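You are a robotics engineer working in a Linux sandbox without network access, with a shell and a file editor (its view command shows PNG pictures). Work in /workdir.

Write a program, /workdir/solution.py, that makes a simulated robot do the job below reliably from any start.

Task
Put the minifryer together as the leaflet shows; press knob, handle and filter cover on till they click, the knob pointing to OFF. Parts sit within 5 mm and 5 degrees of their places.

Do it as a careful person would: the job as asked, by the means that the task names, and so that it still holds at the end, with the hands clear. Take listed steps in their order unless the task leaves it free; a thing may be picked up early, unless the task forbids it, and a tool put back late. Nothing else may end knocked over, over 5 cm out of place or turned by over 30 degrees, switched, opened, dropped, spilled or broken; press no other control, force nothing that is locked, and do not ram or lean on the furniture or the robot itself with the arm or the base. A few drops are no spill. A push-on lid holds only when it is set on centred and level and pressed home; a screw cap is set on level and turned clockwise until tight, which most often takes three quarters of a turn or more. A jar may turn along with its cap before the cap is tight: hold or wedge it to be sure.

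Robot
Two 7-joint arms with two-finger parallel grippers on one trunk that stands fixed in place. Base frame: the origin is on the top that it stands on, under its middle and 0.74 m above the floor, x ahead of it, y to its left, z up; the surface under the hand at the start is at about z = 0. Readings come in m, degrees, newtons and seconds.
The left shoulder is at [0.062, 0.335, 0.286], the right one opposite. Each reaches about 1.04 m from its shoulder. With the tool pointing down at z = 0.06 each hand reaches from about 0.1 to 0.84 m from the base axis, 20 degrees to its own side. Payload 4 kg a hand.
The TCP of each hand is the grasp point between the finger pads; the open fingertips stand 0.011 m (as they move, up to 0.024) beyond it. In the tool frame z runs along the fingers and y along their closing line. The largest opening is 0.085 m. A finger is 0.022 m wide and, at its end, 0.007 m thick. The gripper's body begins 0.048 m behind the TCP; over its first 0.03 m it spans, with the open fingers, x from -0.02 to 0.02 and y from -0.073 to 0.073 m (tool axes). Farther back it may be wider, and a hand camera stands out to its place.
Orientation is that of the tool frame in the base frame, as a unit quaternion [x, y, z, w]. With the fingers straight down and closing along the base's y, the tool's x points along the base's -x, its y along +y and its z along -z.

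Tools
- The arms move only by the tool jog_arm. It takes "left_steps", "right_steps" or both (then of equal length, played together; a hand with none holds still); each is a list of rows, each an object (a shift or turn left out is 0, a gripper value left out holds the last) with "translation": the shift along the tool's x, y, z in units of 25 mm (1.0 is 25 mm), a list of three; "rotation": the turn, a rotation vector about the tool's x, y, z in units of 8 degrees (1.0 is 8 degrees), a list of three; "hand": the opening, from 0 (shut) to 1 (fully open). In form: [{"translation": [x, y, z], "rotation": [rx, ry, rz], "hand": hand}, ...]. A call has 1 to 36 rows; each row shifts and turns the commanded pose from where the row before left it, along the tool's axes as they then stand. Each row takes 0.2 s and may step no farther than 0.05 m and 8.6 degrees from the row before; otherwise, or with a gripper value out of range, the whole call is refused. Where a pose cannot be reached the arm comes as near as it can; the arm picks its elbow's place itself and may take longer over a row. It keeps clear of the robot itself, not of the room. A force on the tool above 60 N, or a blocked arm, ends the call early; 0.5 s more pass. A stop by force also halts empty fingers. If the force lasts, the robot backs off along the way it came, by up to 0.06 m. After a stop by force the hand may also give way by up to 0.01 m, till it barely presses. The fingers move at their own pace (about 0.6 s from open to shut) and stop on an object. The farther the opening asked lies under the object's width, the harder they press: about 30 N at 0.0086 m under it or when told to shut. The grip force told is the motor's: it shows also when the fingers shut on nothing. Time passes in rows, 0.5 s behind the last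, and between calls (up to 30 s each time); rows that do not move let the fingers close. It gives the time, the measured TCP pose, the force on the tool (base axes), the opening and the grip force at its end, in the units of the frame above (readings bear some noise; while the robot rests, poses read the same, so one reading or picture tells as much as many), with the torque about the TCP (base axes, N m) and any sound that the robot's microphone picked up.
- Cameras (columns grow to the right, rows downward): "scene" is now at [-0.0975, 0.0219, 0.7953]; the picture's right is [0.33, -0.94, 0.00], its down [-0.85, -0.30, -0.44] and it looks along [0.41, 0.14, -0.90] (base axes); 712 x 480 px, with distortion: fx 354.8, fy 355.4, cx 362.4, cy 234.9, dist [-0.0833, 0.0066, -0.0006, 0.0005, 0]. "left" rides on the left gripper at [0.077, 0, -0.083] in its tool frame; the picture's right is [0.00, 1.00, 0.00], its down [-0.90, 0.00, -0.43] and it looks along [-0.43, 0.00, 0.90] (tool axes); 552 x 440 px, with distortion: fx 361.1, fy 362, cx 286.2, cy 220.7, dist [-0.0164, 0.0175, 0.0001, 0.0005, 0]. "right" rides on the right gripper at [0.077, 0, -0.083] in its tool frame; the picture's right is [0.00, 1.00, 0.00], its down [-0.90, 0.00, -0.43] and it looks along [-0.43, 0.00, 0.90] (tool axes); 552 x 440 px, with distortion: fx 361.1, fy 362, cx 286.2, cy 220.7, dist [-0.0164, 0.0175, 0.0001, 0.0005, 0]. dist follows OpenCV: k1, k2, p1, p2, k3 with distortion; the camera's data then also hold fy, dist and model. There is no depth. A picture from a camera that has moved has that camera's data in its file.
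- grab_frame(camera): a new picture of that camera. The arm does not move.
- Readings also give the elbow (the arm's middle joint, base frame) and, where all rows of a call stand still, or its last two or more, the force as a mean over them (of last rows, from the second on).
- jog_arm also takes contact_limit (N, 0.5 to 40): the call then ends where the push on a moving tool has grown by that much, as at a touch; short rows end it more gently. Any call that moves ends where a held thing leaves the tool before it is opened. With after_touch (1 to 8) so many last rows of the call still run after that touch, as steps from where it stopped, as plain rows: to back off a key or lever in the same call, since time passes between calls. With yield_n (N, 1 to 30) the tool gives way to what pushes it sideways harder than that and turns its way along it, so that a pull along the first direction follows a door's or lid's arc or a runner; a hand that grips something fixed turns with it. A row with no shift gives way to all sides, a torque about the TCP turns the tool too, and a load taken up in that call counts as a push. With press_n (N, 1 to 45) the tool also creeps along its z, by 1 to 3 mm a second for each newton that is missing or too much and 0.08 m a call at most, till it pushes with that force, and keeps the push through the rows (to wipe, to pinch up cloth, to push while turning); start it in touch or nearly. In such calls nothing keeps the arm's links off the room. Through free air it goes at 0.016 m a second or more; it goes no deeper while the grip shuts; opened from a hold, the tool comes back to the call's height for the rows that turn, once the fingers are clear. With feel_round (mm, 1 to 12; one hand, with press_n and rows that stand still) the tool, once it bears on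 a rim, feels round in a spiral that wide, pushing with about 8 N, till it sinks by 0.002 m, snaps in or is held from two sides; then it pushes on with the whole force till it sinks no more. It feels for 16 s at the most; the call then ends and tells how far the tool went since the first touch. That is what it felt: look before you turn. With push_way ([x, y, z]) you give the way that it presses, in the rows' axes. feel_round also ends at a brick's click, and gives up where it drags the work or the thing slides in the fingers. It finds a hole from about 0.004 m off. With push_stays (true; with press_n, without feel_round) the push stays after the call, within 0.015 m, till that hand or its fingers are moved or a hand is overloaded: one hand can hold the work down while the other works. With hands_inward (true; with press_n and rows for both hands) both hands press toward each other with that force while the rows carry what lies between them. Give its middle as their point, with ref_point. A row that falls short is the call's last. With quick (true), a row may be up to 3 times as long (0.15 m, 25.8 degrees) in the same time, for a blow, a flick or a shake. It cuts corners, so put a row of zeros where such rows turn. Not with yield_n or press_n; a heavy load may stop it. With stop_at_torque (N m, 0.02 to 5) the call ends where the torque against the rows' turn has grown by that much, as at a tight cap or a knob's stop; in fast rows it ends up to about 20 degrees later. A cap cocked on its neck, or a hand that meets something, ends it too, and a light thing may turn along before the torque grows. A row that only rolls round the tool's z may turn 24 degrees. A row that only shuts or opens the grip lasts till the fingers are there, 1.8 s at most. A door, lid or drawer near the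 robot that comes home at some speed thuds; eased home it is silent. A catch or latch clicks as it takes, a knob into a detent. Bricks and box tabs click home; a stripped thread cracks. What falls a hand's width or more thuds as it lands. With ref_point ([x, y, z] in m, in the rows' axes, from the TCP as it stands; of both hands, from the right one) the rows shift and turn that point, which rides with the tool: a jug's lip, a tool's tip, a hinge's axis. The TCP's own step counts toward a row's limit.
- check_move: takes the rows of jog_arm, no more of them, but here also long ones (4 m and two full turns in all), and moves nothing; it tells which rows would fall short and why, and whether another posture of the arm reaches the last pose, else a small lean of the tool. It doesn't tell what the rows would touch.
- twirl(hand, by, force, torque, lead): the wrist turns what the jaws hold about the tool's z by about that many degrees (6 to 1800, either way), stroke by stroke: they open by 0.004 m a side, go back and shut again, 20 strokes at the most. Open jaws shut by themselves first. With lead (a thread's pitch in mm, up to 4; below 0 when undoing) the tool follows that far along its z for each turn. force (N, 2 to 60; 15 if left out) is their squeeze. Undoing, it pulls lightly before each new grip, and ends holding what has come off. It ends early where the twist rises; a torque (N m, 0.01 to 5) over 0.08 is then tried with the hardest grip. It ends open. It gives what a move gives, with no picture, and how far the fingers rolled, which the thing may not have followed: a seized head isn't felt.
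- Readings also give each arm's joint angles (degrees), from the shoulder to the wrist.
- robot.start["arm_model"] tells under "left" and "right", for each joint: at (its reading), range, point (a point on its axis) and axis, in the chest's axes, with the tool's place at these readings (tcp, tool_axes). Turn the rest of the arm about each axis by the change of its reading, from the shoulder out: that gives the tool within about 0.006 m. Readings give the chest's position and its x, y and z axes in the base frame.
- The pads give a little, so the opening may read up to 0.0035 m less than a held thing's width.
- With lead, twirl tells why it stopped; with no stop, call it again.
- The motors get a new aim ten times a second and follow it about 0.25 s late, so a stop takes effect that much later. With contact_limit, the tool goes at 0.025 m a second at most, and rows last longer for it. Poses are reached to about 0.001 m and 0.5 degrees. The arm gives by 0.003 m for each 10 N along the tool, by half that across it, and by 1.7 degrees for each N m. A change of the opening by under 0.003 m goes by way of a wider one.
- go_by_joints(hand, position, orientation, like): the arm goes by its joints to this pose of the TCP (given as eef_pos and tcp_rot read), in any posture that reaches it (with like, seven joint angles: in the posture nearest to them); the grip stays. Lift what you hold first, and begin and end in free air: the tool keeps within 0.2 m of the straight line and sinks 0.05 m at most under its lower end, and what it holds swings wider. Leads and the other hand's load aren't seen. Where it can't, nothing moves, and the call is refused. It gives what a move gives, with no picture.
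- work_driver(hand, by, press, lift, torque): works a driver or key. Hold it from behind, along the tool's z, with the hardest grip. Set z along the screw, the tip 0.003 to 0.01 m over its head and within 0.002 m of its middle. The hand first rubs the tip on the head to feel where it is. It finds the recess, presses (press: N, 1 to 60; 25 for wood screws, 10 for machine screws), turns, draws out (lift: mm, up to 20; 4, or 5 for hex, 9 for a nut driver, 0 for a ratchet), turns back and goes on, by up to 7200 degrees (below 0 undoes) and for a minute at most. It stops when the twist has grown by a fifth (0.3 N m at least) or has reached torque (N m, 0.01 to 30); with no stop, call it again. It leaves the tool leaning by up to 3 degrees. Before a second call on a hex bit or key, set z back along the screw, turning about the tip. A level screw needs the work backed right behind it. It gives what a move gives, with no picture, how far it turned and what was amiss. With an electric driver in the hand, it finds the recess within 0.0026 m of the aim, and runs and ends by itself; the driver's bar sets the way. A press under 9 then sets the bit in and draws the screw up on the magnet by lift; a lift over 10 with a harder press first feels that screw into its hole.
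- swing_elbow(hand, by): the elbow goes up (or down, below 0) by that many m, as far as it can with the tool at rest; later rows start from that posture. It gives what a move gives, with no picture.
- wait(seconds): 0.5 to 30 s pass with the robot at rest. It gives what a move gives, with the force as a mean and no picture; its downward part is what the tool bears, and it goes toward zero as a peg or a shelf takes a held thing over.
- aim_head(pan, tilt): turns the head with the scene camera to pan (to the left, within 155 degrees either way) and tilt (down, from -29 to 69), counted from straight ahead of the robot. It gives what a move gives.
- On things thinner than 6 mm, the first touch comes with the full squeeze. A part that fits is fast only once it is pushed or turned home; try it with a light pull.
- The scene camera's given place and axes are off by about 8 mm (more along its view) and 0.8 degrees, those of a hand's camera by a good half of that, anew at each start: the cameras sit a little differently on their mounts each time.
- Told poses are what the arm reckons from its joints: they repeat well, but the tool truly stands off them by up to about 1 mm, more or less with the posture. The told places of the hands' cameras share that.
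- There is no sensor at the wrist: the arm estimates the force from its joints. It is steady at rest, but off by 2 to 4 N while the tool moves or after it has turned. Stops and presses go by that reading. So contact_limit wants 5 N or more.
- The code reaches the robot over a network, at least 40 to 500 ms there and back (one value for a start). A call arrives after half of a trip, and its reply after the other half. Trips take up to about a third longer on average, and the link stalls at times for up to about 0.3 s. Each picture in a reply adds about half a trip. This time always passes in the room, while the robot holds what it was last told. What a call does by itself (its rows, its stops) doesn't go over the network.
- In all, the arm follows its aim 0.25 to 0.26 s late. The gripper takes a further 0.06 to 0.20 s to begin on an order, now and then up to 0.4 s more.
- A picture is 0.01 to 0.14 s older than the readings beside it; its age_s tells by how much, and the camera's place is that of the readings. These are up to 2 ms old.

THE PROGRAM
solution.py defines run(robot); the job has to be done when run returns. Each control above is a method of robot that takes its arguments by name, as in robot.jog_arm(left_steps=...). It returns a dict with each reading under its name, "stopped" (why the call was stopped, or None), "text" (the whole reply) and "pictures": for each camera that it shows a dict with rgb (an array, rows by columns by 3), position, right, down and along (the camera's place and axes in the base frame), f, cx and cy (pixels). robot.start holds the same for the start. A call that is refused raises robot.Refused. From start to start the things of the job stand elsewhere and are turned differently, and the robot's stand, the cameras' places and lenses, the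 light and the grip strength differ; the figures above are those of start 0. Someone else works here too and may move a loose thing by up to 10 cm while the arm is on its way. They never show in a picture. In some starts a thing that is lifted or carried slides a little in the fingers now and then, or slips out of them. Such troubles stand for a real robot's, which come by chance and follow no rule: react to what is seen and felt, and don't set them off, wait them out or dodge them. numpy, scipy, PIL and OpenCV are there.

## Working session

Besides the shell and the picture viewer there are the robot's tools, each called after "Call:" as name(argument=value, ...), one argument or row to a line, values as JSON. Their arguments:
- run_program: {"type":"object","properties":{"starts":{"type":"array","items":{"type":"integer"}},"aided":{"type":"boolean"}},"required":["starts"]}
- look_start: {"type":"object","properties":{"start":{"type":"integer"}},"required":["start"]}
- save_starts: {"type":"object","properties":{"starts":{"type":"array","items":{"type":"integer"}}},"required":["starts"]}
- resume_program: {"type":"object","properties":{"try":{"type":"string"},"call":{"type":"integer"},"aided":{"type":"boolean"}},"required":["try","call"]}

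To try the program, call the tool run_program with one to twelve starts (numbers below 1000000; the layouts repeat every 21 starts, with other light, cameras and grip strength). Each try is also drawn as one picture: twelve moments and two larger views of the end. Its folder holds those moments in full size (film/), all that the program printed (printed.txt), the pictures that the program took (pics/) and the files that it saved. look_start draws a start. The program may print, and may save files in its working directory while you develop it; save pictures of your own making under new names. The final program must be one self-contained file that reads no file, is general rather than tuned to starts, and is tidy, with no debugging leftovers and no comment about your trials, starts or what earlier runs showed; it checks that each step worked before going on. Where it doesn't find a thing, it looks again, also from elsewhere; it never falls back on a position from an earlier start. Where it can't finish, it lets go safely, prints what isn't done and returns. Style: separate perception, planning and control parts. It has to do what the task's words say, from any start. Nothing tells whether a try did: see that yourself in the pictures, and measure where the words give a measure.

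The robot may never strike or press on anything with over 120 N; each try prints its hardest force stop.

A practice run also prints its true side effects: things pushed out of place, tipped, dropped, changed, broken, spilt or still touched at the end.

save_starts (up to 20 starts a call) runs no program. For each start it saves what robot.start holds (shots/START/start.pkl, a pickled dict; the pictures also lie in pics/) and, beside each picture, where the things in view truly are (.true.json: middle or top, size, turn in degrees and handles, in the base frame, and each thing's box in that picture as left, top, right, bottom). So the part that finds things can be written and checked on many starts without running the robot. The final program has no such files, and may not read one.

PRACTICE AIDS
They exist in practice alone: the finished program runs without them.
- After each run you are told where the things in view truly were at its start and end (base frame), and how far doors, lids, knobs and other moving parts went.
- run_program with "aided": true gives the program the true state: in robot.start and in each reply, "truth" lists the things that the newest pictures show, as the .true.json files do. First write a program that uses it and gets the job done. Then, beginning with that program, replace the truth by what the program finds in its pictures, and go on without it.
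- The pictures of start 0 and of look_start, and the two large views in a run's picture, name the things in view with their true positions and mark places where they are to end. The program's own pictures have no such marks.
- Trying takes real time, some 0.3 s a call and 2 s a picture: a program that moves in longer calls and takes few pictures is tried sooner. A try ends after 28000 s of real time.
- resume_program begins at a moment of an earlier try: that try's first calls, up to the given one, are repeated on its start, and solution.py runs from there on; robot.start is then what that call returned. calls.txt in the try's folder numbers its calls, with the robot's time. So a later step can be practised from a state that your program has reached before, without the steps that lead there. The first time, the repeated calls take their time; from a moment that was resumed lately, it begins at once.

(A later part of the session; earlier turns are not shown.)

```bash
cd /workdir; cat src/12_gripper.py src/13_table.py src/20_view.py src/21_fit.py
```

```text
CAMERA_MOUNT = pose(np.array([[0, -0.9026, -0.4305], [1, 0, 0], [0, -0.4305, 0.9026]]), (0.077, 0, -0.083))
FULL_OPENING = 0.085
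TIP_BOXES, FINGER_BOXES = 4, 16  # how many of the hand's boxes make up its fingertips, and its fingers


def fingertip(opening):
    """How far the fingertips stand beyond the TCP at this opening."""
    return np.sqrt(0.0575 ** 2 - (opening / 2 - 0.0057) ** 2) - 0.033


@lru_cache(64)
def gripper_boxes(opening):
    """Boxes that hold the hand, in the tool frame, from the fingertips to the wrist."""
    half, tip = opening / 2 / MM, fingertip(opening) / MM
    knuckle = 62 + half / 7
    finger = [(span(11), (half, half + 7), (tip - 38, tip)),
              (span(8), (half + 7, half + 13), (tip - 38, tip - 5)),
              (span(19), (half + 3, half + 20), (tip - 54, tip - 37)),
              (span(14), (half + 18, half + 31), (tip - 56, tip - 43))]
    for share in (0.25, 0.5, 0.75, 1):
        outer = half + 31 + share * (knuckle - half - 31)
        inner = (half + 3) * (1 - share)
        finger.append((span(19), (inner, max(outer + 3, half + 26)), (tip - 62 - 36 * share, tip - 46 - 34 * share)))
    hand = Shape(1)
    for xs, ys, zs in finger:
        for side in (-1, 1):
            hand.box(xs, side * np.array(ys), zs)
    hand.box(span(20), span(30), (-100, -48))
    hand.post(0, 0, 39, (-350, -95))
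    hand.box((-56, -30), span(18), (-122, -82))
    hand.box((66, 102), span(13), (-114, -79))
    hand.box((38, 70), span(5), (-126, -100))
    hand.box((38, 82), span(46), (-175, -138))
    return hand.boxes


def stand_shape(shoulders):
    """Boxes that hold the mast of the scene camera and the columns of the arms."""
    stand = Shape(1)
    stand.box((-80, 40), span(55), (0, 100))
    stand.box((-100, 60), span(30), (80, 170))
    stand.box((-200, 10), span(30), (100, 900))
    for x, y, z in np.array(shoulders) / MM:
        stand.post(x, y, 46, (0, z))
        stand.post(x, y, 56, span(50, z))
    return stand


@dataclass(eq=False)
class Grip:
    """Tool poses in a part's frame: as the part is taken, as it hangs in the fingers, as it is left."""
    take: np.ndarray
    hold: np.ndarray
    leave: np.ndarray
    width: float
    cost: float
    play: float = 6 * MM  # between each open finger and the part
    seats: bool = True  # whether it is fit for putting the part on its seat, or only for moving it


def pinch(point, yaw, width, lean):
    """The tool pose with the lowest corner of the fingertips at the height of the point.

    At yaw 0 the fingers close along y; the hand leans about that line.
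    """
    tips = np.array(point) * MM + 11 * MM * abs(np.sin(np.radians(lean))) * Z
    return shift(*tips) @ turn(Z, yaw) @ turn(Y, lean) @ shift(z=fingertip(width * MM)) @ turn(Y, 180)


def pinches(point, yaw, width, cost=0, seat_lean=30):
    """The grips on two parallel faces of a part, from either side and at several leans."""
    return [Grip(*[pinch(point, yaw + side, width, lean)] * 3, width * MM, cost + (lean / 17) ** 2,
                 seats=abs(lean) <= seat_lean) for side in (0, 180) for lean in range(-50, 51, 10)]


def rim_grips():
    """The pan is held by its flange, and hangs from it till its wall rests on the outer fingertip."""
    grips, width, hang = [], 10.7, 19
    for side, yaw, lean, slant in itertools.product((0, 180), (90, -90), (0, -15, 15), (hang - 1, 9, 0)):
        rim, fingers = turn(Z, side) @ shift(78.5 * MM, 0, 99 * MM), pinch((0, 0, -28), yaw, width, lean)
        tools = [rim @ turn(Y, angle) @ fingers for angle in (slant, hang, 0)]
        grips.append(Grip(*tools, width * MM, (hang - slant) / 20 + abs(lean) / 5, play=12 * MM))
    return grips


@dataclass(eq=False)
class Part:
    name: str
    shape: Shape
    threshold: float  # the score at which it counts as seen
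    host: "Part" = None  # what it is put on
    seat: np.ndarray = None  # its place in the host's frame
    grips: list = ()
    entry: float = 0.0  # how far above its seat it first meets the host
    drop: float = 0.0  # how far above its seat the fingers are stopped, and let go
    twins: tuple = (0,)  # the turns that leave it the same
    lookalike: int = 90  # turned by multiples of this, it may be mistaken for itself
    clicks: bool = False
    shy: float = 0.0  # how far in front of its seat it comes down, to pass the control head


HOUSING = Part("housing", housing_shape(), 0.48)
PAN = Part("pan", pan_shape(), 0.5, HOUSING, shift(z=21 * MM), rim_grips(), entry=103 * MM, twins=(0, 180))
HEAD = Part("control head", head_shape(), 0.5, HOUSING, shift(0, 113 * MM, 28 * MM),
            pinches((0, 0, 113), 0, 46), entry=94 * MM)
KNOB = Part("knob", knob_shape(), 0.45, HEAD, shift(z=146.5 * MM),
            pinches((0, 0, 11.5), 0, 12), entry=8 * MM, lookalike=20, clicks=True)
BASKET = Part("basket", basket_shape(), 0.5, HOUSING, shift(0, -4.5 * MM, 35 * MM),
              pinches((0, -77, 82), 90, 22, seat_lean=10), entry=87 * MM, drop=4 * MM)
HANDLE = Part("handle", handle_shape(), 0.62, BASKET, shift(0, -108 * MM, 91.5 * MM),
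              pinches((0, -3, 3), 90, 26) + pinches((0, -36, 3), 90, 26, seat_lean=-1)
              + pinches((0, -70, 3), 90, 26, cost=1, seat_lean=-1), entry=12 * MM, clicks=True)
LID = Part("lid", lid_shape(), 0.6, HOUSING, shift(z=114 * MM), pinches((0, -8, 31), 0, 16),
           entry=8 * MM, shy=6 * MM)
FILTER = Part("filter", filter_shape(), 0.55, LID, shift(0, 52 * MM, 26 * MM),
              pinches((0, 0, 3), 90, 57, seat_lean=20) + pinches((0, 0, 3), 0, 37, cost=2, seat_lean=20),
              entry=10 * MM, drop=6.5 * MM, twins=(0, 180))
COVER = Part("filter cover", cover_shape(), 0.66, LID, shift(0, 52 * MM, 26 * MM),
             pinches((0, 0, 3), 90, 72), entry=10 * MM, twins=(0, 180), clicks=True)

STEPS = PAN, HEAD, KNOB, BASKET, HANDLE, LID, FILTER, COVER
PLAINEST_FIRST = LID, HOUSING, PAN, HEAD, BASKET, COVER, HANDLE, KNOB, FILTER


# ======================================================================
# Perception
# ======================================================================

# Rows: brightness, redness and blueness from red, green and blue.
CHANNELS = np.float32([[0.3, 0.5, 0.2], [0.8, -0.6, -0.2], [-0.4, -0.2, 0.6]])
BLOOM = 0.7  # how much the bright side of a blurred edge spills over the dark one


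class View:
    """A picture with its camera's pose, its lens and its gradients."""

    def __init__(self, picture, hand, opening):
        self.rgb = np.ascontiguousarray(picture["rgb"], np.uint8)
        self.hand, self.opening = hand, opening
        self.focal = np.array([picture["f"], picture.get("fy", picture["f"])])
        self.centre = np.array([picture["cx"], picture["cy"]])
        self.distortion = np.array(picture.get("dist", np.zeros(5)), float)
        axes = np.array([picture["right"], picture["down"], picture["along"]]).T
        self.told = pose(Rotation.from_matrix(axes).as_matrix(), picture["position"])
        self.tool = self.told @ inverse(CAMERA_MOUNT)
        self.colours = cv2.GaussianBlur(self.rgb.astype(np.float32) @ CHANNELS.T, (0, 0), 0.7)
        self.slopes = [cv2.Scharr(self.colours, -1, *order, scale=1 / 32) for order in ((1, 0), (0, 1))]
        self.grain = max(0.25, float(np.median(np.abs(self.slopes[0][..., 0]))))
        self.correct(np.eye(4))

    def correct(self, mount_error):
        """Takes the camera's true seat into account and masks out the hand's own fingers."""
        self.pose = self.told @ mount_error
        fingers = self.silhouette(gripper_boxes(self.opening)[:FINGER_BOXES], self.tool)
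        self.free = cv2.erode(255 - fingers, np.ones((7, 7), np.uint8), borderValue=0)

    def silhouette(self, boxes, frame):
        mask = np.zeros(self.rgb.shape[:2], np.uint8)
        for pixels, depth in zip(*self.project(apply(frame, box_corners(boxes)))):
            if depth.min() > 0.005:
                cv2.fillConvexPoly(mask, cv2.convexHull(np.round(pixels).astype(np.int32)), 255)
        return mask

    @cached_property
    def edges(self):
        """The pixels on edges, their rays, the rays one pixel on along each edge, and their qualities."""
        strongest = np.argmax(self.slopes[0] ** 2 + self.slopes[1] ** 2, axis=2)[..., None]
        dx, dy = (np.take_along_axis(slope, strongest, axis=2)[..., 0] for slope in self.slopes)
        floor = 2 * self.grain + 0.01 * self.colours[..., 0]
        rows, columns = np.nonzero(cv2.Canny(*(np.int16(100 * d / floor) for d in (dx, dy)), 60, 120, L2gradient=True))
        pixels, along = np.c_[columns, rows], np.c_[dy[rows, columns], -dx[rows, columns]]
        quality = dot(along, along) / (dot(along, along) + floor[rows, columns] ** 2)
        return pixels, self.rays(pixels), self.rays(pixels + unit(along)), quality

    def project(self, points):
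        """The pixels and depths of points given in the base frame."""
        local = (points - self.pose[:3, 3]) @ self.pose[:3, :3]
        flat = local[..., :2] / np.maximum(local[..., 2:], 1e-3)
        x, y = flat[..., 0], flat[..., 1]
        k1, k2, p1, p2, _ = self.distortion
        r2 = np.minimum(x * x + y * y, 2.0)
        radial = 1 + k1 * r2 + k2 * r2 * r2
        near = r2 < 2.0
        bent = np.stack([x * radial + near * (2 * p1 * x * y + p2 * (r2 + 2 * x * x)),
                         y * radial + near * (2 * p2 * x * y + p1 * (r2 + 2 * y * y))], axis=-1)
        return bent * self.focal + self.centre, local[..., 2]

    def rays(self, pixels):
        """The directions of pixels in the camera's frame."""
        lens = np.array([[self.focal[0], 0, self.centre[0]], [0, self.focal[1], self.centre[1]], [0, 0, 1]])
        flat = cv2.undistortPoints(np.array(pixels, float).reshape(-1, 1, 2), lens, self.distortion)[:, 0]
        return np.c_[flat, np.ones(len(flat))]

    def sees(self, points):
        pixels, depth = self.project(points)
        return (sample(self.free, pixels) == 255) & (depth > 0.02)


def sample(image, pixels):
    """The image's values at an array of pixels; zero outside it."""
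    grid = np.clip(pixels, -9, 30000).astype(np.float32)
    if grid.size == 0:
        return np.zeros(pixels.shape[:-1] + image.shape[2:], image.dtype)
    values = cv2.remap(image, grid if grid.ndim == 3 else grid[None], None, cv2.INTER_LINEAR)
    return values.reshape(pixels.shape[:-1] + image.shape[2:])


class Trace:
    """The edges that a shape at a given pose should show in one view.

    others lists the (shape, pose) pairs that may hide it.
    """

    def __init__(self, view, shape, frame, others=()):
        self.view = view
        eye = apply(inverse(frame), view.pose[:3, 3])
        points, outward, look, shows = shape.contours(eye)
        index = np.flatnonzero(shows)
        hidden = rays_blocked(eye, points[index], shape.boxes) & shape.opaque
        hidden &= shape.edges["owner"][index, None] != np.arange(len(shape.boxes))
        index = index[~hidden.any(axis=1)]
        self.unhidden = len(index)
        index = index[view.sees(apply(frame, points[index]))]
        for other, place in others:
            into = inverse(place) @ frame
            ends = apply(into, eye), apply(into, points[index])
            halo = span(other.halo)[:, None]
            if rays_blocked(*ends, other.bounds[None] + halo).any():
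                index = index[~rays_blocked(*ends, other.boxes[other.opaque] + halo).any(axis=1)]
        self.index, self.points, self.look = index, points[index], look[index]
        kind = shape.edges["kind"][index]
        self.glossy = np.where((kind == OUTLINE) & (self.look == DARK), 0.4, 0.0)  # black may outshine its ground
        self.weight = np.where(kind == WIRE, 0.25, 1.0)  # highlights blur a wire's edges
        self.pixels = view.project(apply(frame, self.points))[0]
        moved = view.project(apply(frame, self.points[:, None] + 1e-5 * np.eye(3)))[0]
        flow = (moved - self.pixels[:, None]) / 1e-5
        along = np.einsum("nij,ni->nj", flow, shape.edges["tangent"][index])
        self.normals = unit(along[:, ::-1] * (1, -1))
        self.normals[dot(np.einsum("nij,ni->nj", flow, outward[index]), self.normals) < 0] *= -1
        push = np.einsum("nij,nj->ni", flow, self.normals)
        self.jacobian = np.c_[push, np.cross(self.points, push)]
        self.slack = np.hypot(0.95, 0.4 * MM * np.linalg.norm(push, axis=1))  # pixels

    def search(self, reach, keep=4):
        """The offsets (pixels) and qualities (0 to 1) of the best matching edges across each sample."""
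        offsets = np.arange(-reach - 1, reach + 2, 1.0)
        pixels = self.pixels[:, None] + offsets[:, None] * self.normals[:, None]
        slope_x, slope_y = (sample(slope, pixels) for slope in self.view.slopes)
        nx, ny = self.normals.T[:, :, None, None]
        across, along = slope_x * nx + slope_y * ny, slope_y * nx - slope_x * ny
        look = self.look[:, None]
        strength = np.choose(look, [np.linalg.norm(across, axis=2), across[..., 0], -across[..., 0],
                                    -across[..., 1], across[..., 1]])
        strength = np.maximum(strength, -self.glossy[:, None] * strength)
        skew = np.choose(look, [np.linalg.norm(along, axis=2)] + 2 * [along[..., 0]] + 2 * [along[..., 1]])
        before, peak, after = strength[:, :-2], strength[:, 1:-1], strength[:, 2:]
        valid = (peak > before) & (peak >= after) & (peak > 2.5 * self.view.grain)
        valid &= (np.abs(skew[:, 1:-1]) < 0.6 * peak) & (sample(self.view.free, pixels[:, 1:-1]) == 255)
        light = sample(self.view.colours, pixels)[..., 0]
        profile = np.log(np.maximum(strength, 0.1))
        bend = np.minimum(np.diff(profile, 2), -0.15)
        profile += BLOOM * np.log(light + 14)
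        place = offsets[1:-1] + np.clip(0.5 * (profile[:, :-2] - profile[:, 2:]) / bend, -1.5, 1.5)
        peak = np.where(valid, peak, 0)
        floor = 2 * self.view.grain + 0.01 * light[:, 1:-1]
        quality = peak ** 2 / (peak ** 2 + floor ** 2) * np.sqrt(peak / (peak.max(axis=1, keepdims=True) + 1e-6))
        best = np.argsort(-quality, axis=1)[:, :keep]
        return np.take_along_axis(place, best, axis=1), np.take_along_axis(quality, best, axis=1)


def match(places, qualities, expected, blur):
    """For each sample, the likeliest edge offset near the expected one, and the trust in it."""
    weights = qualities * np.exp(-0.5 * ((places - expected[:, None]) / blur) ** 2)
    total = weights.sum(axis=1)
    return dot(weights, places) / (total + 1e-9), total / (total + 0.15)


@dataclass
class Fit:
    frame: np.ndarray
    score: float  # the share of the expected edges that were found
    cover: float  # how much of the shape was in sight, counted in whole views

    @property
    def evidence(self):
        return self.score * min(1.0, self.cover / 0.6)


WIDE = ((16, 6.0), (10, 3.0), (5, 1.5), (3, 0.9), (3, 0.7))  # search reach and tolerance, in pixels
CLOSE = WIDE[1:]
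FINE = WIDE[2:]


def prior(shifts, turns, about=np.eye(4)):
    """The stiffness that lets a pose be off by so many mm along, and degrees round, the axes of about."""
    axes = about[:3, :3].T
    carry = np.block([[axes, np.cross(about[:3, 3], axes)], [np.zeros((3, 3)), axes]])
    carry /= np.r_[np.multiply(shifts, MM), np.radians(turns)][:, None]
    return carry.T @ carry


def upright_prior(across, height, tilt, yaw):
    return prior((across, across, height), (tilt, tilt, yaw))


def traces_of(shape, frame, views, others):
    some = apply(frame, shape.edges["point"][::5])
    traces = [Trace(view, shape, frame, others) for view in views if view.sees(some).any()]
    return [trace for trace in traces if len(trace.index)]


def judge(shape, frame, views, others=()):
    found, whole = [], 1
    for trace in traces_of(shape, frame, views, others):
        places, qualities = trace.search(3)
        found.extend((qualities * np.exp(-0.5 * (places / trace.slack[:, None]) ** 2)).max(axis=1))
        whole = max(whole, trace.unhidden)
    return Fit(frame, float(np.sum(found)) / (len(found) + 5), len(found) / whole)


def fit_edges(shape, guess, views, stiffness, others=(), schedule=CLOSE):
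    """Moves a shape from the guess till its edges lie on those of the views."""
    frame = guess
    for reach, blur in schedule:
        traces = traces_of(shape, frame, views, others)
        if not traces:
            break
        jacobian = np.concatenate([trace.jacobian for trace in traces])
        weight = np.concatenate([trace.weight for trace in traces]) / max(blur, 1.0) ** 2
        places, qualities = (np.concatenate(found) for found in zip(*(trace.search(reach) for trace in traces)))
        away, step = step_between(guess, frame), np.zeros(6)
        for tolerance in blur * np.linspace(1.3, 0.9, 6):
            offsets, trust = match(places, qualities, jacobian @ step, tolerance)
            weighted = jacobian.T * trust * weight
            step = np.linalg.solve(weighted @ jacobian + stiffness, weighted @ offsets - stiffness @ away)
        frame = frame @ nudge(step)
    return judge(shape, frame, views, others)
```

```bash
cd /workdir; cat src/22_calibrate.py src/23_find.py src/24_scene.py src/30_arm.py
```

```text
MOUNT_PRIOR = upright_prior(6, 6, 0.7, 0.7)
ARM_PRIOR = upright_prior(0.35, 0.35, 0.03, 0.03)  # how far the told pose of a single picture is off


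def calibrate(views, things, mounts, schedule=CLOSE):
    """Fits the cameras' mount errors and the poses of things, given as (shape, pose, prior), to the views.

    Returns the new poses and mount errors.
    """
    hands = list(mounts)
    priors = [MOUNT_PRIOR] * len(hands) + [ARM_PRIOR] * len(views) + [thing[2] for thing in things]
    stiffness = block_diag(*priors)
    state = np.zeros((len(priors), 6))
    mount_errors, view_errors, steps = np.split(state, [len(hands), len(hands) + len(views)])
    mount_errors[:] = list(mounts.values())
    for reach, blur in schedule:
        placed = [(shape, frame @ nudge(step)) for (shape, frame, _), step in zip(things, steps)]
        terms = []
        for v, view in enumerate(views):
            hand = hands.index(view.hand)
            view.correct(nudge(mount_errors[hand] + view_errors[v]))
            for t, (shape, frame) in enumerate(placed):
                trace = Trace(view, shape, frame, placed[:t] + placed[t + 1:])
                if len(trace.index) >= 10:
                    local = inverse(view.pose) @ frame
                    push = trace.jacobian[:, :3] @ local[:3, :3].T
                    camera = -np.c_[push, np.cross(apply(local, trace.points), push)]
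                    blocks = np.array([hand, len(hands) + v, len(hands) + len(views) + t])
                    columns = (6 * blocks[:, None] + np.arange(6)).ravel()
                    terms.append((columns, np.c_[camera, camera, trace.jacobian], trace.weight, trace.search(reach)))
        change = np.zeros(state.size)
        for tolerance in blur * np.linspace(1.3, 0.9, 6):
            normal, pull = stiffness.copy(), -stiffness @ state.ravel()
            for columns, jacobian, weight, found in terms:
                offsets, trust = match(*found, jacobian @ change[columns], tolerance)
                weighted = jacobian.T * trust * weight / max(blur, 1.0) ** 2
                normal[np.ix_(columns, columns)] += weighted @ jacobian
                pull[columns] += weighted @ offsets
            change = np.linalg.solve(normal, pull)
        state += change.reshape(-1, 6)
    for view, error in zip(views, view_errors):
        view.correct(nudge(mount_errors[hands.index(view.hand)] + error))
    return [frame @ nudge(step) for (_, frame, _), step in zip(things, steps)], dict(zip(hands, mount_errors))


TABLE = np.array([[-0.03, -0.8], [0.72, 0.85]])  # where things are looked for: lowest and highest x, y
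BINS = 12  # edge directions told apart


def edge_map(view, keep, height, corner, size, cell):
    """For each direction, a plan of where the view shows such an edge, taken to lie at this height."""
    _, *rays, quality = (values[keep] for values in view.edges)
    eye, rays = view.pose[:3, 3], [ray @ view.pose[:3, :3].T for ray in rays]
    here, ahead = (eye[:2] + ray[:, :2] * (height - eye[2]) / np.minimum(ray[:, 2:], -1e-3) for ray in rays)
    cells = np.round((here - corner) / cell).astype(int)
    inside = np.all((cells >= 0) & (cells < size), axis=1)
    direction = np.arctan2(*(ahead - here)[inside].T[::-1]) / np.pi * BINS
    maps = np.zeros((BINS, *size), np.uint8)
    for rounding in (np.floor, np.ceil):
        maps[(rounding(direction).astype(int) % BINS, *cells[inside].T)] = 100 * quality[inside]
    maps = np.array([cv2.dilate(layer, None) for layer in maps])
    maps = np.array([np.maximum(layer, cv2.dilate(layer, None) // 2) for layer in maps], np.int16)
    clutter = maps.sum(axis=0, dtype=np.int16) // BINS
    return np.concatenate([maps - clutter, [np.minimum(clutter, 60) - 40]])


def propose(shape, view, others, count=3):
    """Upright poses on the table at which the shape's level edges agree best with one view."""
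    cell = 4 * MM if np.ptp(shape.bounds, axis=0).max() > 0.12 else 2 * MM
    outline, directions = shape.plan
    points = np.concatenate([outline, shape.mesh])
    heights = np.round(points[:, 2] / (2 * cell)) * 2 * cell
    pad = int(np.linalg.norm(points[:, :2], axis=1).max() / cell) + 2
    grid = np.stack(np.meshgrid(*(np.arange(*ends, 0.02) for ends in TABLE.T), [0.05]), axis=-1).reshape(-1, 3)
    seen = grid[view.sees(grid) & (np.linalg.norm(grid - view.pose[:3, 3], axis=1) < 0.8), :2]
    covered = np.max([255 - view.free] + [view.silhouette(other.boxes, place) for other, place in others], axis=0)
    keep = cv2.dilate(covered, None, iterations=2).T[tuple(view.edges[0].T)] == 0
    if not len(seen) or not keep.any():
        return []
    corner = seen.min(axis=0) - 0.02
    rows, columns = size = ((np.ptp(seen, axis=0) + 0.04) / cell).astype(int)
    maps = {z: edge_map(view, keep, z + 4 * MM, corner - pad * cell, size + 2 * pad, cell) for z in set(heights)}
    best, best_yaw = np.zeros(size, np.int16), np.zeros(size, np.float32)
    for yaw in np.linspace(0, 360, 2 * pad + 12, endpoint=False):
        offsets = np.round(apply(turn(Z, yaw), points)[:, :2] / cell).astype(int) + pad
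        layers = list(np.round((directions + yaw) / 180 * BINS).astype(int) % BINS) + [BINS] * len(shape.mesh)
        total = np.zeros(size, np.int16)
        for (x, y), layer, z in zip(offsets, layers, heights):
            total += maps[z][layer, x:x + rows, y:y + columns]
        best_yaw[total > best] = yaw
        best = np.maximum(best, total)
    found = []
    for _ in range(count):
        x, y = np.unravel_index(best.argmax(), size)
        frame = shift(*(corner + cell * np.array([x, y])), 4 * MM) @ turn(Z, best_yaw[x, y])
        found.append(Fit(frame, best[x, y] / 100 / len(outline), 1))
        best[max(x - 8, 0):x + 9, max(y - 8, 0):y + 9] = 0
    return found


def find(shape, views, others, stiffness=upright_prior(4, 4, 5, 5), tries=10):
    """The pose on the table at which the shape fits the views best."""
    proposals = sorted((fit for view in views for fit in propose(shape, view, others)), key=lambda fit: -fit.score)
    fits = [fit_edges(shape, proposal.frame, views, stiffness, others) for proposal in proposals[:tries]]
    return max(fits, key=lambda fit: fit.evidence, default=Fit(np.eye(4), 0, 0))


def nearest_twin(part, frame, like):
    return min((frame @ turn(Z, twin) for twin in part.twins), key=lambda twin: gap(twin, like)[1])


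class Scene:
    """Where things stand, as far as the pictures have told."""

    def __init__(self, shoulders):
        self.stand = stand_shape(list(shoulders.values()))
        self.mounts = {side: np.zeros(6) for side in shoulders}
        self.places = {}
        self.fryer = [HOUSING]  # the parts that are together
        self.boards = []
        self.bounds = np.zeros((2, 3))  # of all the places where parts were seen

    def others(self, *parts):
        things = [(other.shape, place) for other, place in self.places.items() if other not in parts]
        return things + [(self.stand, np.eye(4))]

    def seat(self, part):
        """Where the part belongs, given where its host stands."""
        return level(self.places[part.host]) @ part.seat

    def misfit(self, part):
        """The step from the part's seat to where it is."""
        return step_between(self.seat(part), nearest_twin(part, self.places[part], self.seat(part)))

    def support(self, part, frame, margin=0.0):
        """The height of the surface under a part, or None if the part lies across the edge of a board."""
        footprint = part.shape.bounds[None] + np.outer((-1, 1), (margin, margin, 0.05))
        for board, place in self.boards:
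            if separation(footprint, level(frame), board.boxes, place) < 0:
                overhang = np.abs(extent(footprint, inverse(place) @ level(frame))) - board.bounds[1]
                return BOARD_THICKNESS if overhang[:, :2].max() < 0 else None
        return 0.0

    def settled(self, part, frame):
        """The pose at which a part seen at frame can rest, and the prior that keeps it resting."""
        height = self.support(part, frame, -1 * MM)
        if height is None or abs(frame[2, 3] - height) > 4 * MM:
            return frame, upright_prior(5, 5, 5, 5)
        return shift(z=height - frame[2, 3]) @ level(frame), upright_prior(5, 0.3, 0.2, 5)

    def survey(self, views):
        """Calibrates the hands' cameras, and finds the parts and the boards that they may lie on."""
        marks = []
        for part in PLAINEST_FIRST[:2]:
            fit = max((find(part.shape, [view], []) for view in views), key=lambda f: f.score * f.cover)
            if fit.evidence > part.threshold:
                marks.append((part.shape, fit.frame, upright_prior(10, 10, 5, 5)))
        _, self.mounts = calibrate(views, marks, self.mounts, WIDE[:1] + WIDE)
        self.places, self.boards = {}, []
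        for part in PLAINEST_FIRST:
            self.locate(part, views)
        for board in board_shape(330), board_shape(300):
            fit = find(board, views, self.others() + self.boards, upright_prior(4, 4, 0.1, 3))
            if fit.evidence > 0.58:
                self.boards.append((board, shift(z=-fit.frame[2, 3]) @ level(fit.frame)))
        marks = [(part.shape, *self.settled(part, place)) for part, place in self.places.items()]
        places, self.mounts = calibrate(views, marks, self.mounts, FINE)
        self.places = dict(zip(self.places, places))

    def locate(self, part, views):
        """Looks for a loose part anywhere in the views; tells whether it was found."""
        others = self.others(part)
        fit = find(part.shape, views, others)
        if fit.cover:
            middle = shift(*part.shape.bounds.mean(axis=0))
            guesses = [fit.frame @ middle @ turn(Z, yaw) @ inverse(middle) for yaw in range(0, 360, part.lookalike)]
            fits = [fit_edges(part.shape, guess, views, upright_prior(3, 3, 5, 10), others) for guess in guesses]
            fit = max(fits, key=lambda f: f.evidence)
        if fit.evidence < part.threshold:
            return False
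        if self.boards:
            guess, stiffness = self.settled(part, fit.frame)
            resting = fit_edges(part.shape, guess, views, stiffness, others)
            fit = resting if resting.score > fit.score - 0.06 else fit
        self.places[part] = fit.frame
        low, high = extent(part.shape.boxes, fit.frame)
        self.bounds = np.minimum(self.bounds[0], low), np.maximum(self.bounds[1], high)
        return True

    def track(self, part, views, stiffness=upright_prior(1.5, 0.5, 0.7, 3)):
        """Refines the place of a part; tells whether it still stands there."""
        fit = fit_edges(part.shape, self.places[part], views, stiffness, self.others(part))
        if fit.cover < 0.1:
            return True
        if fit.score < 0.85 * part.threshold:
            return False
        self.places[part] = fit.frame
        return True

    def track_fryer(self, views):
        """Follows the parts that are together as one body; tells whether they were seen."""
        frame, others = self.places[HOUSING], self.others(*self.fryer)
        whole = merge([(part.shape, nearest_twin(part, self.places[part], frame)) for part in self.fryer], frame)
        fit = fit_edges(whole, frame, views, upright_prior(1, 0.3, 0.1, 0.5), others, FINE)
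        if fit.cover < 0.1:
            return True
        if fit.score < 0.35:
            fit = find(whole, views, others, upright_prior(4, 4, 1, 4))
            if fit.evidence < 0.4:
                return False
        for part in self.fryer:
            self.places[part] = fit.frame @ inverse(frame) @ self.places[part]
        return True

    def track_held(self, part, held, view):
        """The pose in the tool frame of a part in the fingers, which was last at held; None if it is not seen."""
        pads = shift(z=fingertip(view.opening) - 8 * MM)
        others, about = self.others(part), inverse(held) @ pads
        best = fit_edges(part.shape, view.tool @ held, [view], prior((1, 1, 0.3), (0.7, 1, 1), about), others, FINE)
        slides = [(0, 0, 0)]
        if best.score < part.threshold:
            slides = itertools.product((0, -7, 7), (0, 7), (0, -10, 10))
        for x, z, swing in slides:
            guess = view.tool @ pads @ shift(x * MM, 0, z * MM) @ turn(Y, swing) @ inverse(about)
            fit = fit_edges(part.shape, guess, [view], prior((4, 1.5, 4), (3, 6, 3), about), others, WIDE)
            if fit.score - 0.04 > best.score:
                best = replace(fit, score=fit.score - 0.04)
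        if best.score < 0.6 * part.threshold:
            return None
        self.places[part] = best.frame
        return inverse(view.tool) @ best.frame


# ======================================================================
# Planning
# ======================================================================

class Arm:
    """The kinematics of one arm, with its elbow kept upright over the line from shoulder to wrist."""

    def __init__(self, model, chest):
        self.limits = np.array(model["range"])
        frame, points, axes = chest, [], []
        for point, axis, angle in zip(np.array(model["point"]), unit(np.array(model["axis"])), model["at"]):
            points.append(apply(frame, point))
            axes.append(frame[:3, :3] @ axis)
            frame = frame @ shift(*point) @ turn(axis, -angle) @ shift(*-point)
        # With all joints at zero the arm stands straight up, and its axes lie along z and y by turns.
        self.upright = frame @ pose(Rotation.from_matrix(np.array(model["tool_axes"]).T).as_matrix(), model["tcp"])
        self.signs = np.sign(np.sum(axes, axis=1))
        self.shoulder = np.r_[points[0][:2], points[1][2]]
        self.upper, self.fore = points[3][2] - points[1][2], points[5][2] - points[3][2]
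        self.offset = points[5][1] - self.shoulder[1]
        self.wrist_in_tool = np.append(apply(inverse(self.upright), points[5]), 1)

    def reach(self, tools):
        """From the shoulder to the wrist."""
        return tools[..., :3, :] @ self.wrist_in_tool - self.shoulder

    def solve(self, tools):
        """For tool poses: the joint angles, and their margins (degrees; below 0 if out of reach)."""
        tools = np.array(tools)
        x, y, z = self.reach(tools).T
        out = np.sqrt(np.maximum(x * x + y * y - self.offset ** 2, 1e-6))
        cosine = (out * out + z * z - self.upper ** 2 - self.fore ** 2) / (2 * self.upper * self.fore)
        elbow = np.arccos(np.clip(cosine, -1, 1))
        swing = np.arctan2(y, x) - np.arctan2(self.offset, out)
        pitch = np.arctan2(out, z) - np.arctan2(self.fore * np.sin(elbow), self.upper + self.fore * np.cos(elbow))
        forearm = Rotation.from_euler("ZY", np.c_[swing, pitch + elbow])
        wrist = forearm.inv().as_matrix() @ tools[:, :3, :3] @ self.upright[:3, :3].T
        angles = np.c_[swing, pitch, 0 * swing, elbow, np.arctan2(wrist[:, 1, 2], wrist[:, 0, 2]),
                       np.arccos(np.clip(wrist[:, 2, 2], -1, 1)), np.arctan2(wrist[:, 2, 1], -wrist[:, 2, 0])]
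        angles = wrap(np.degrees(angles))
        joints = angles * self.signs
        room = np.minimum(joints - self.limits[:, 0], self.limits[:, 1] - joints)
        room[:, 3] = np.minimum(4 * room[:, 3], angles[:, 3] - 12)  # neither folded nor straight
        room[:, 5] = np.minimum(room[:, 5], angles[:, 5] - 5)
        return joints, room.min(axis=1)
```

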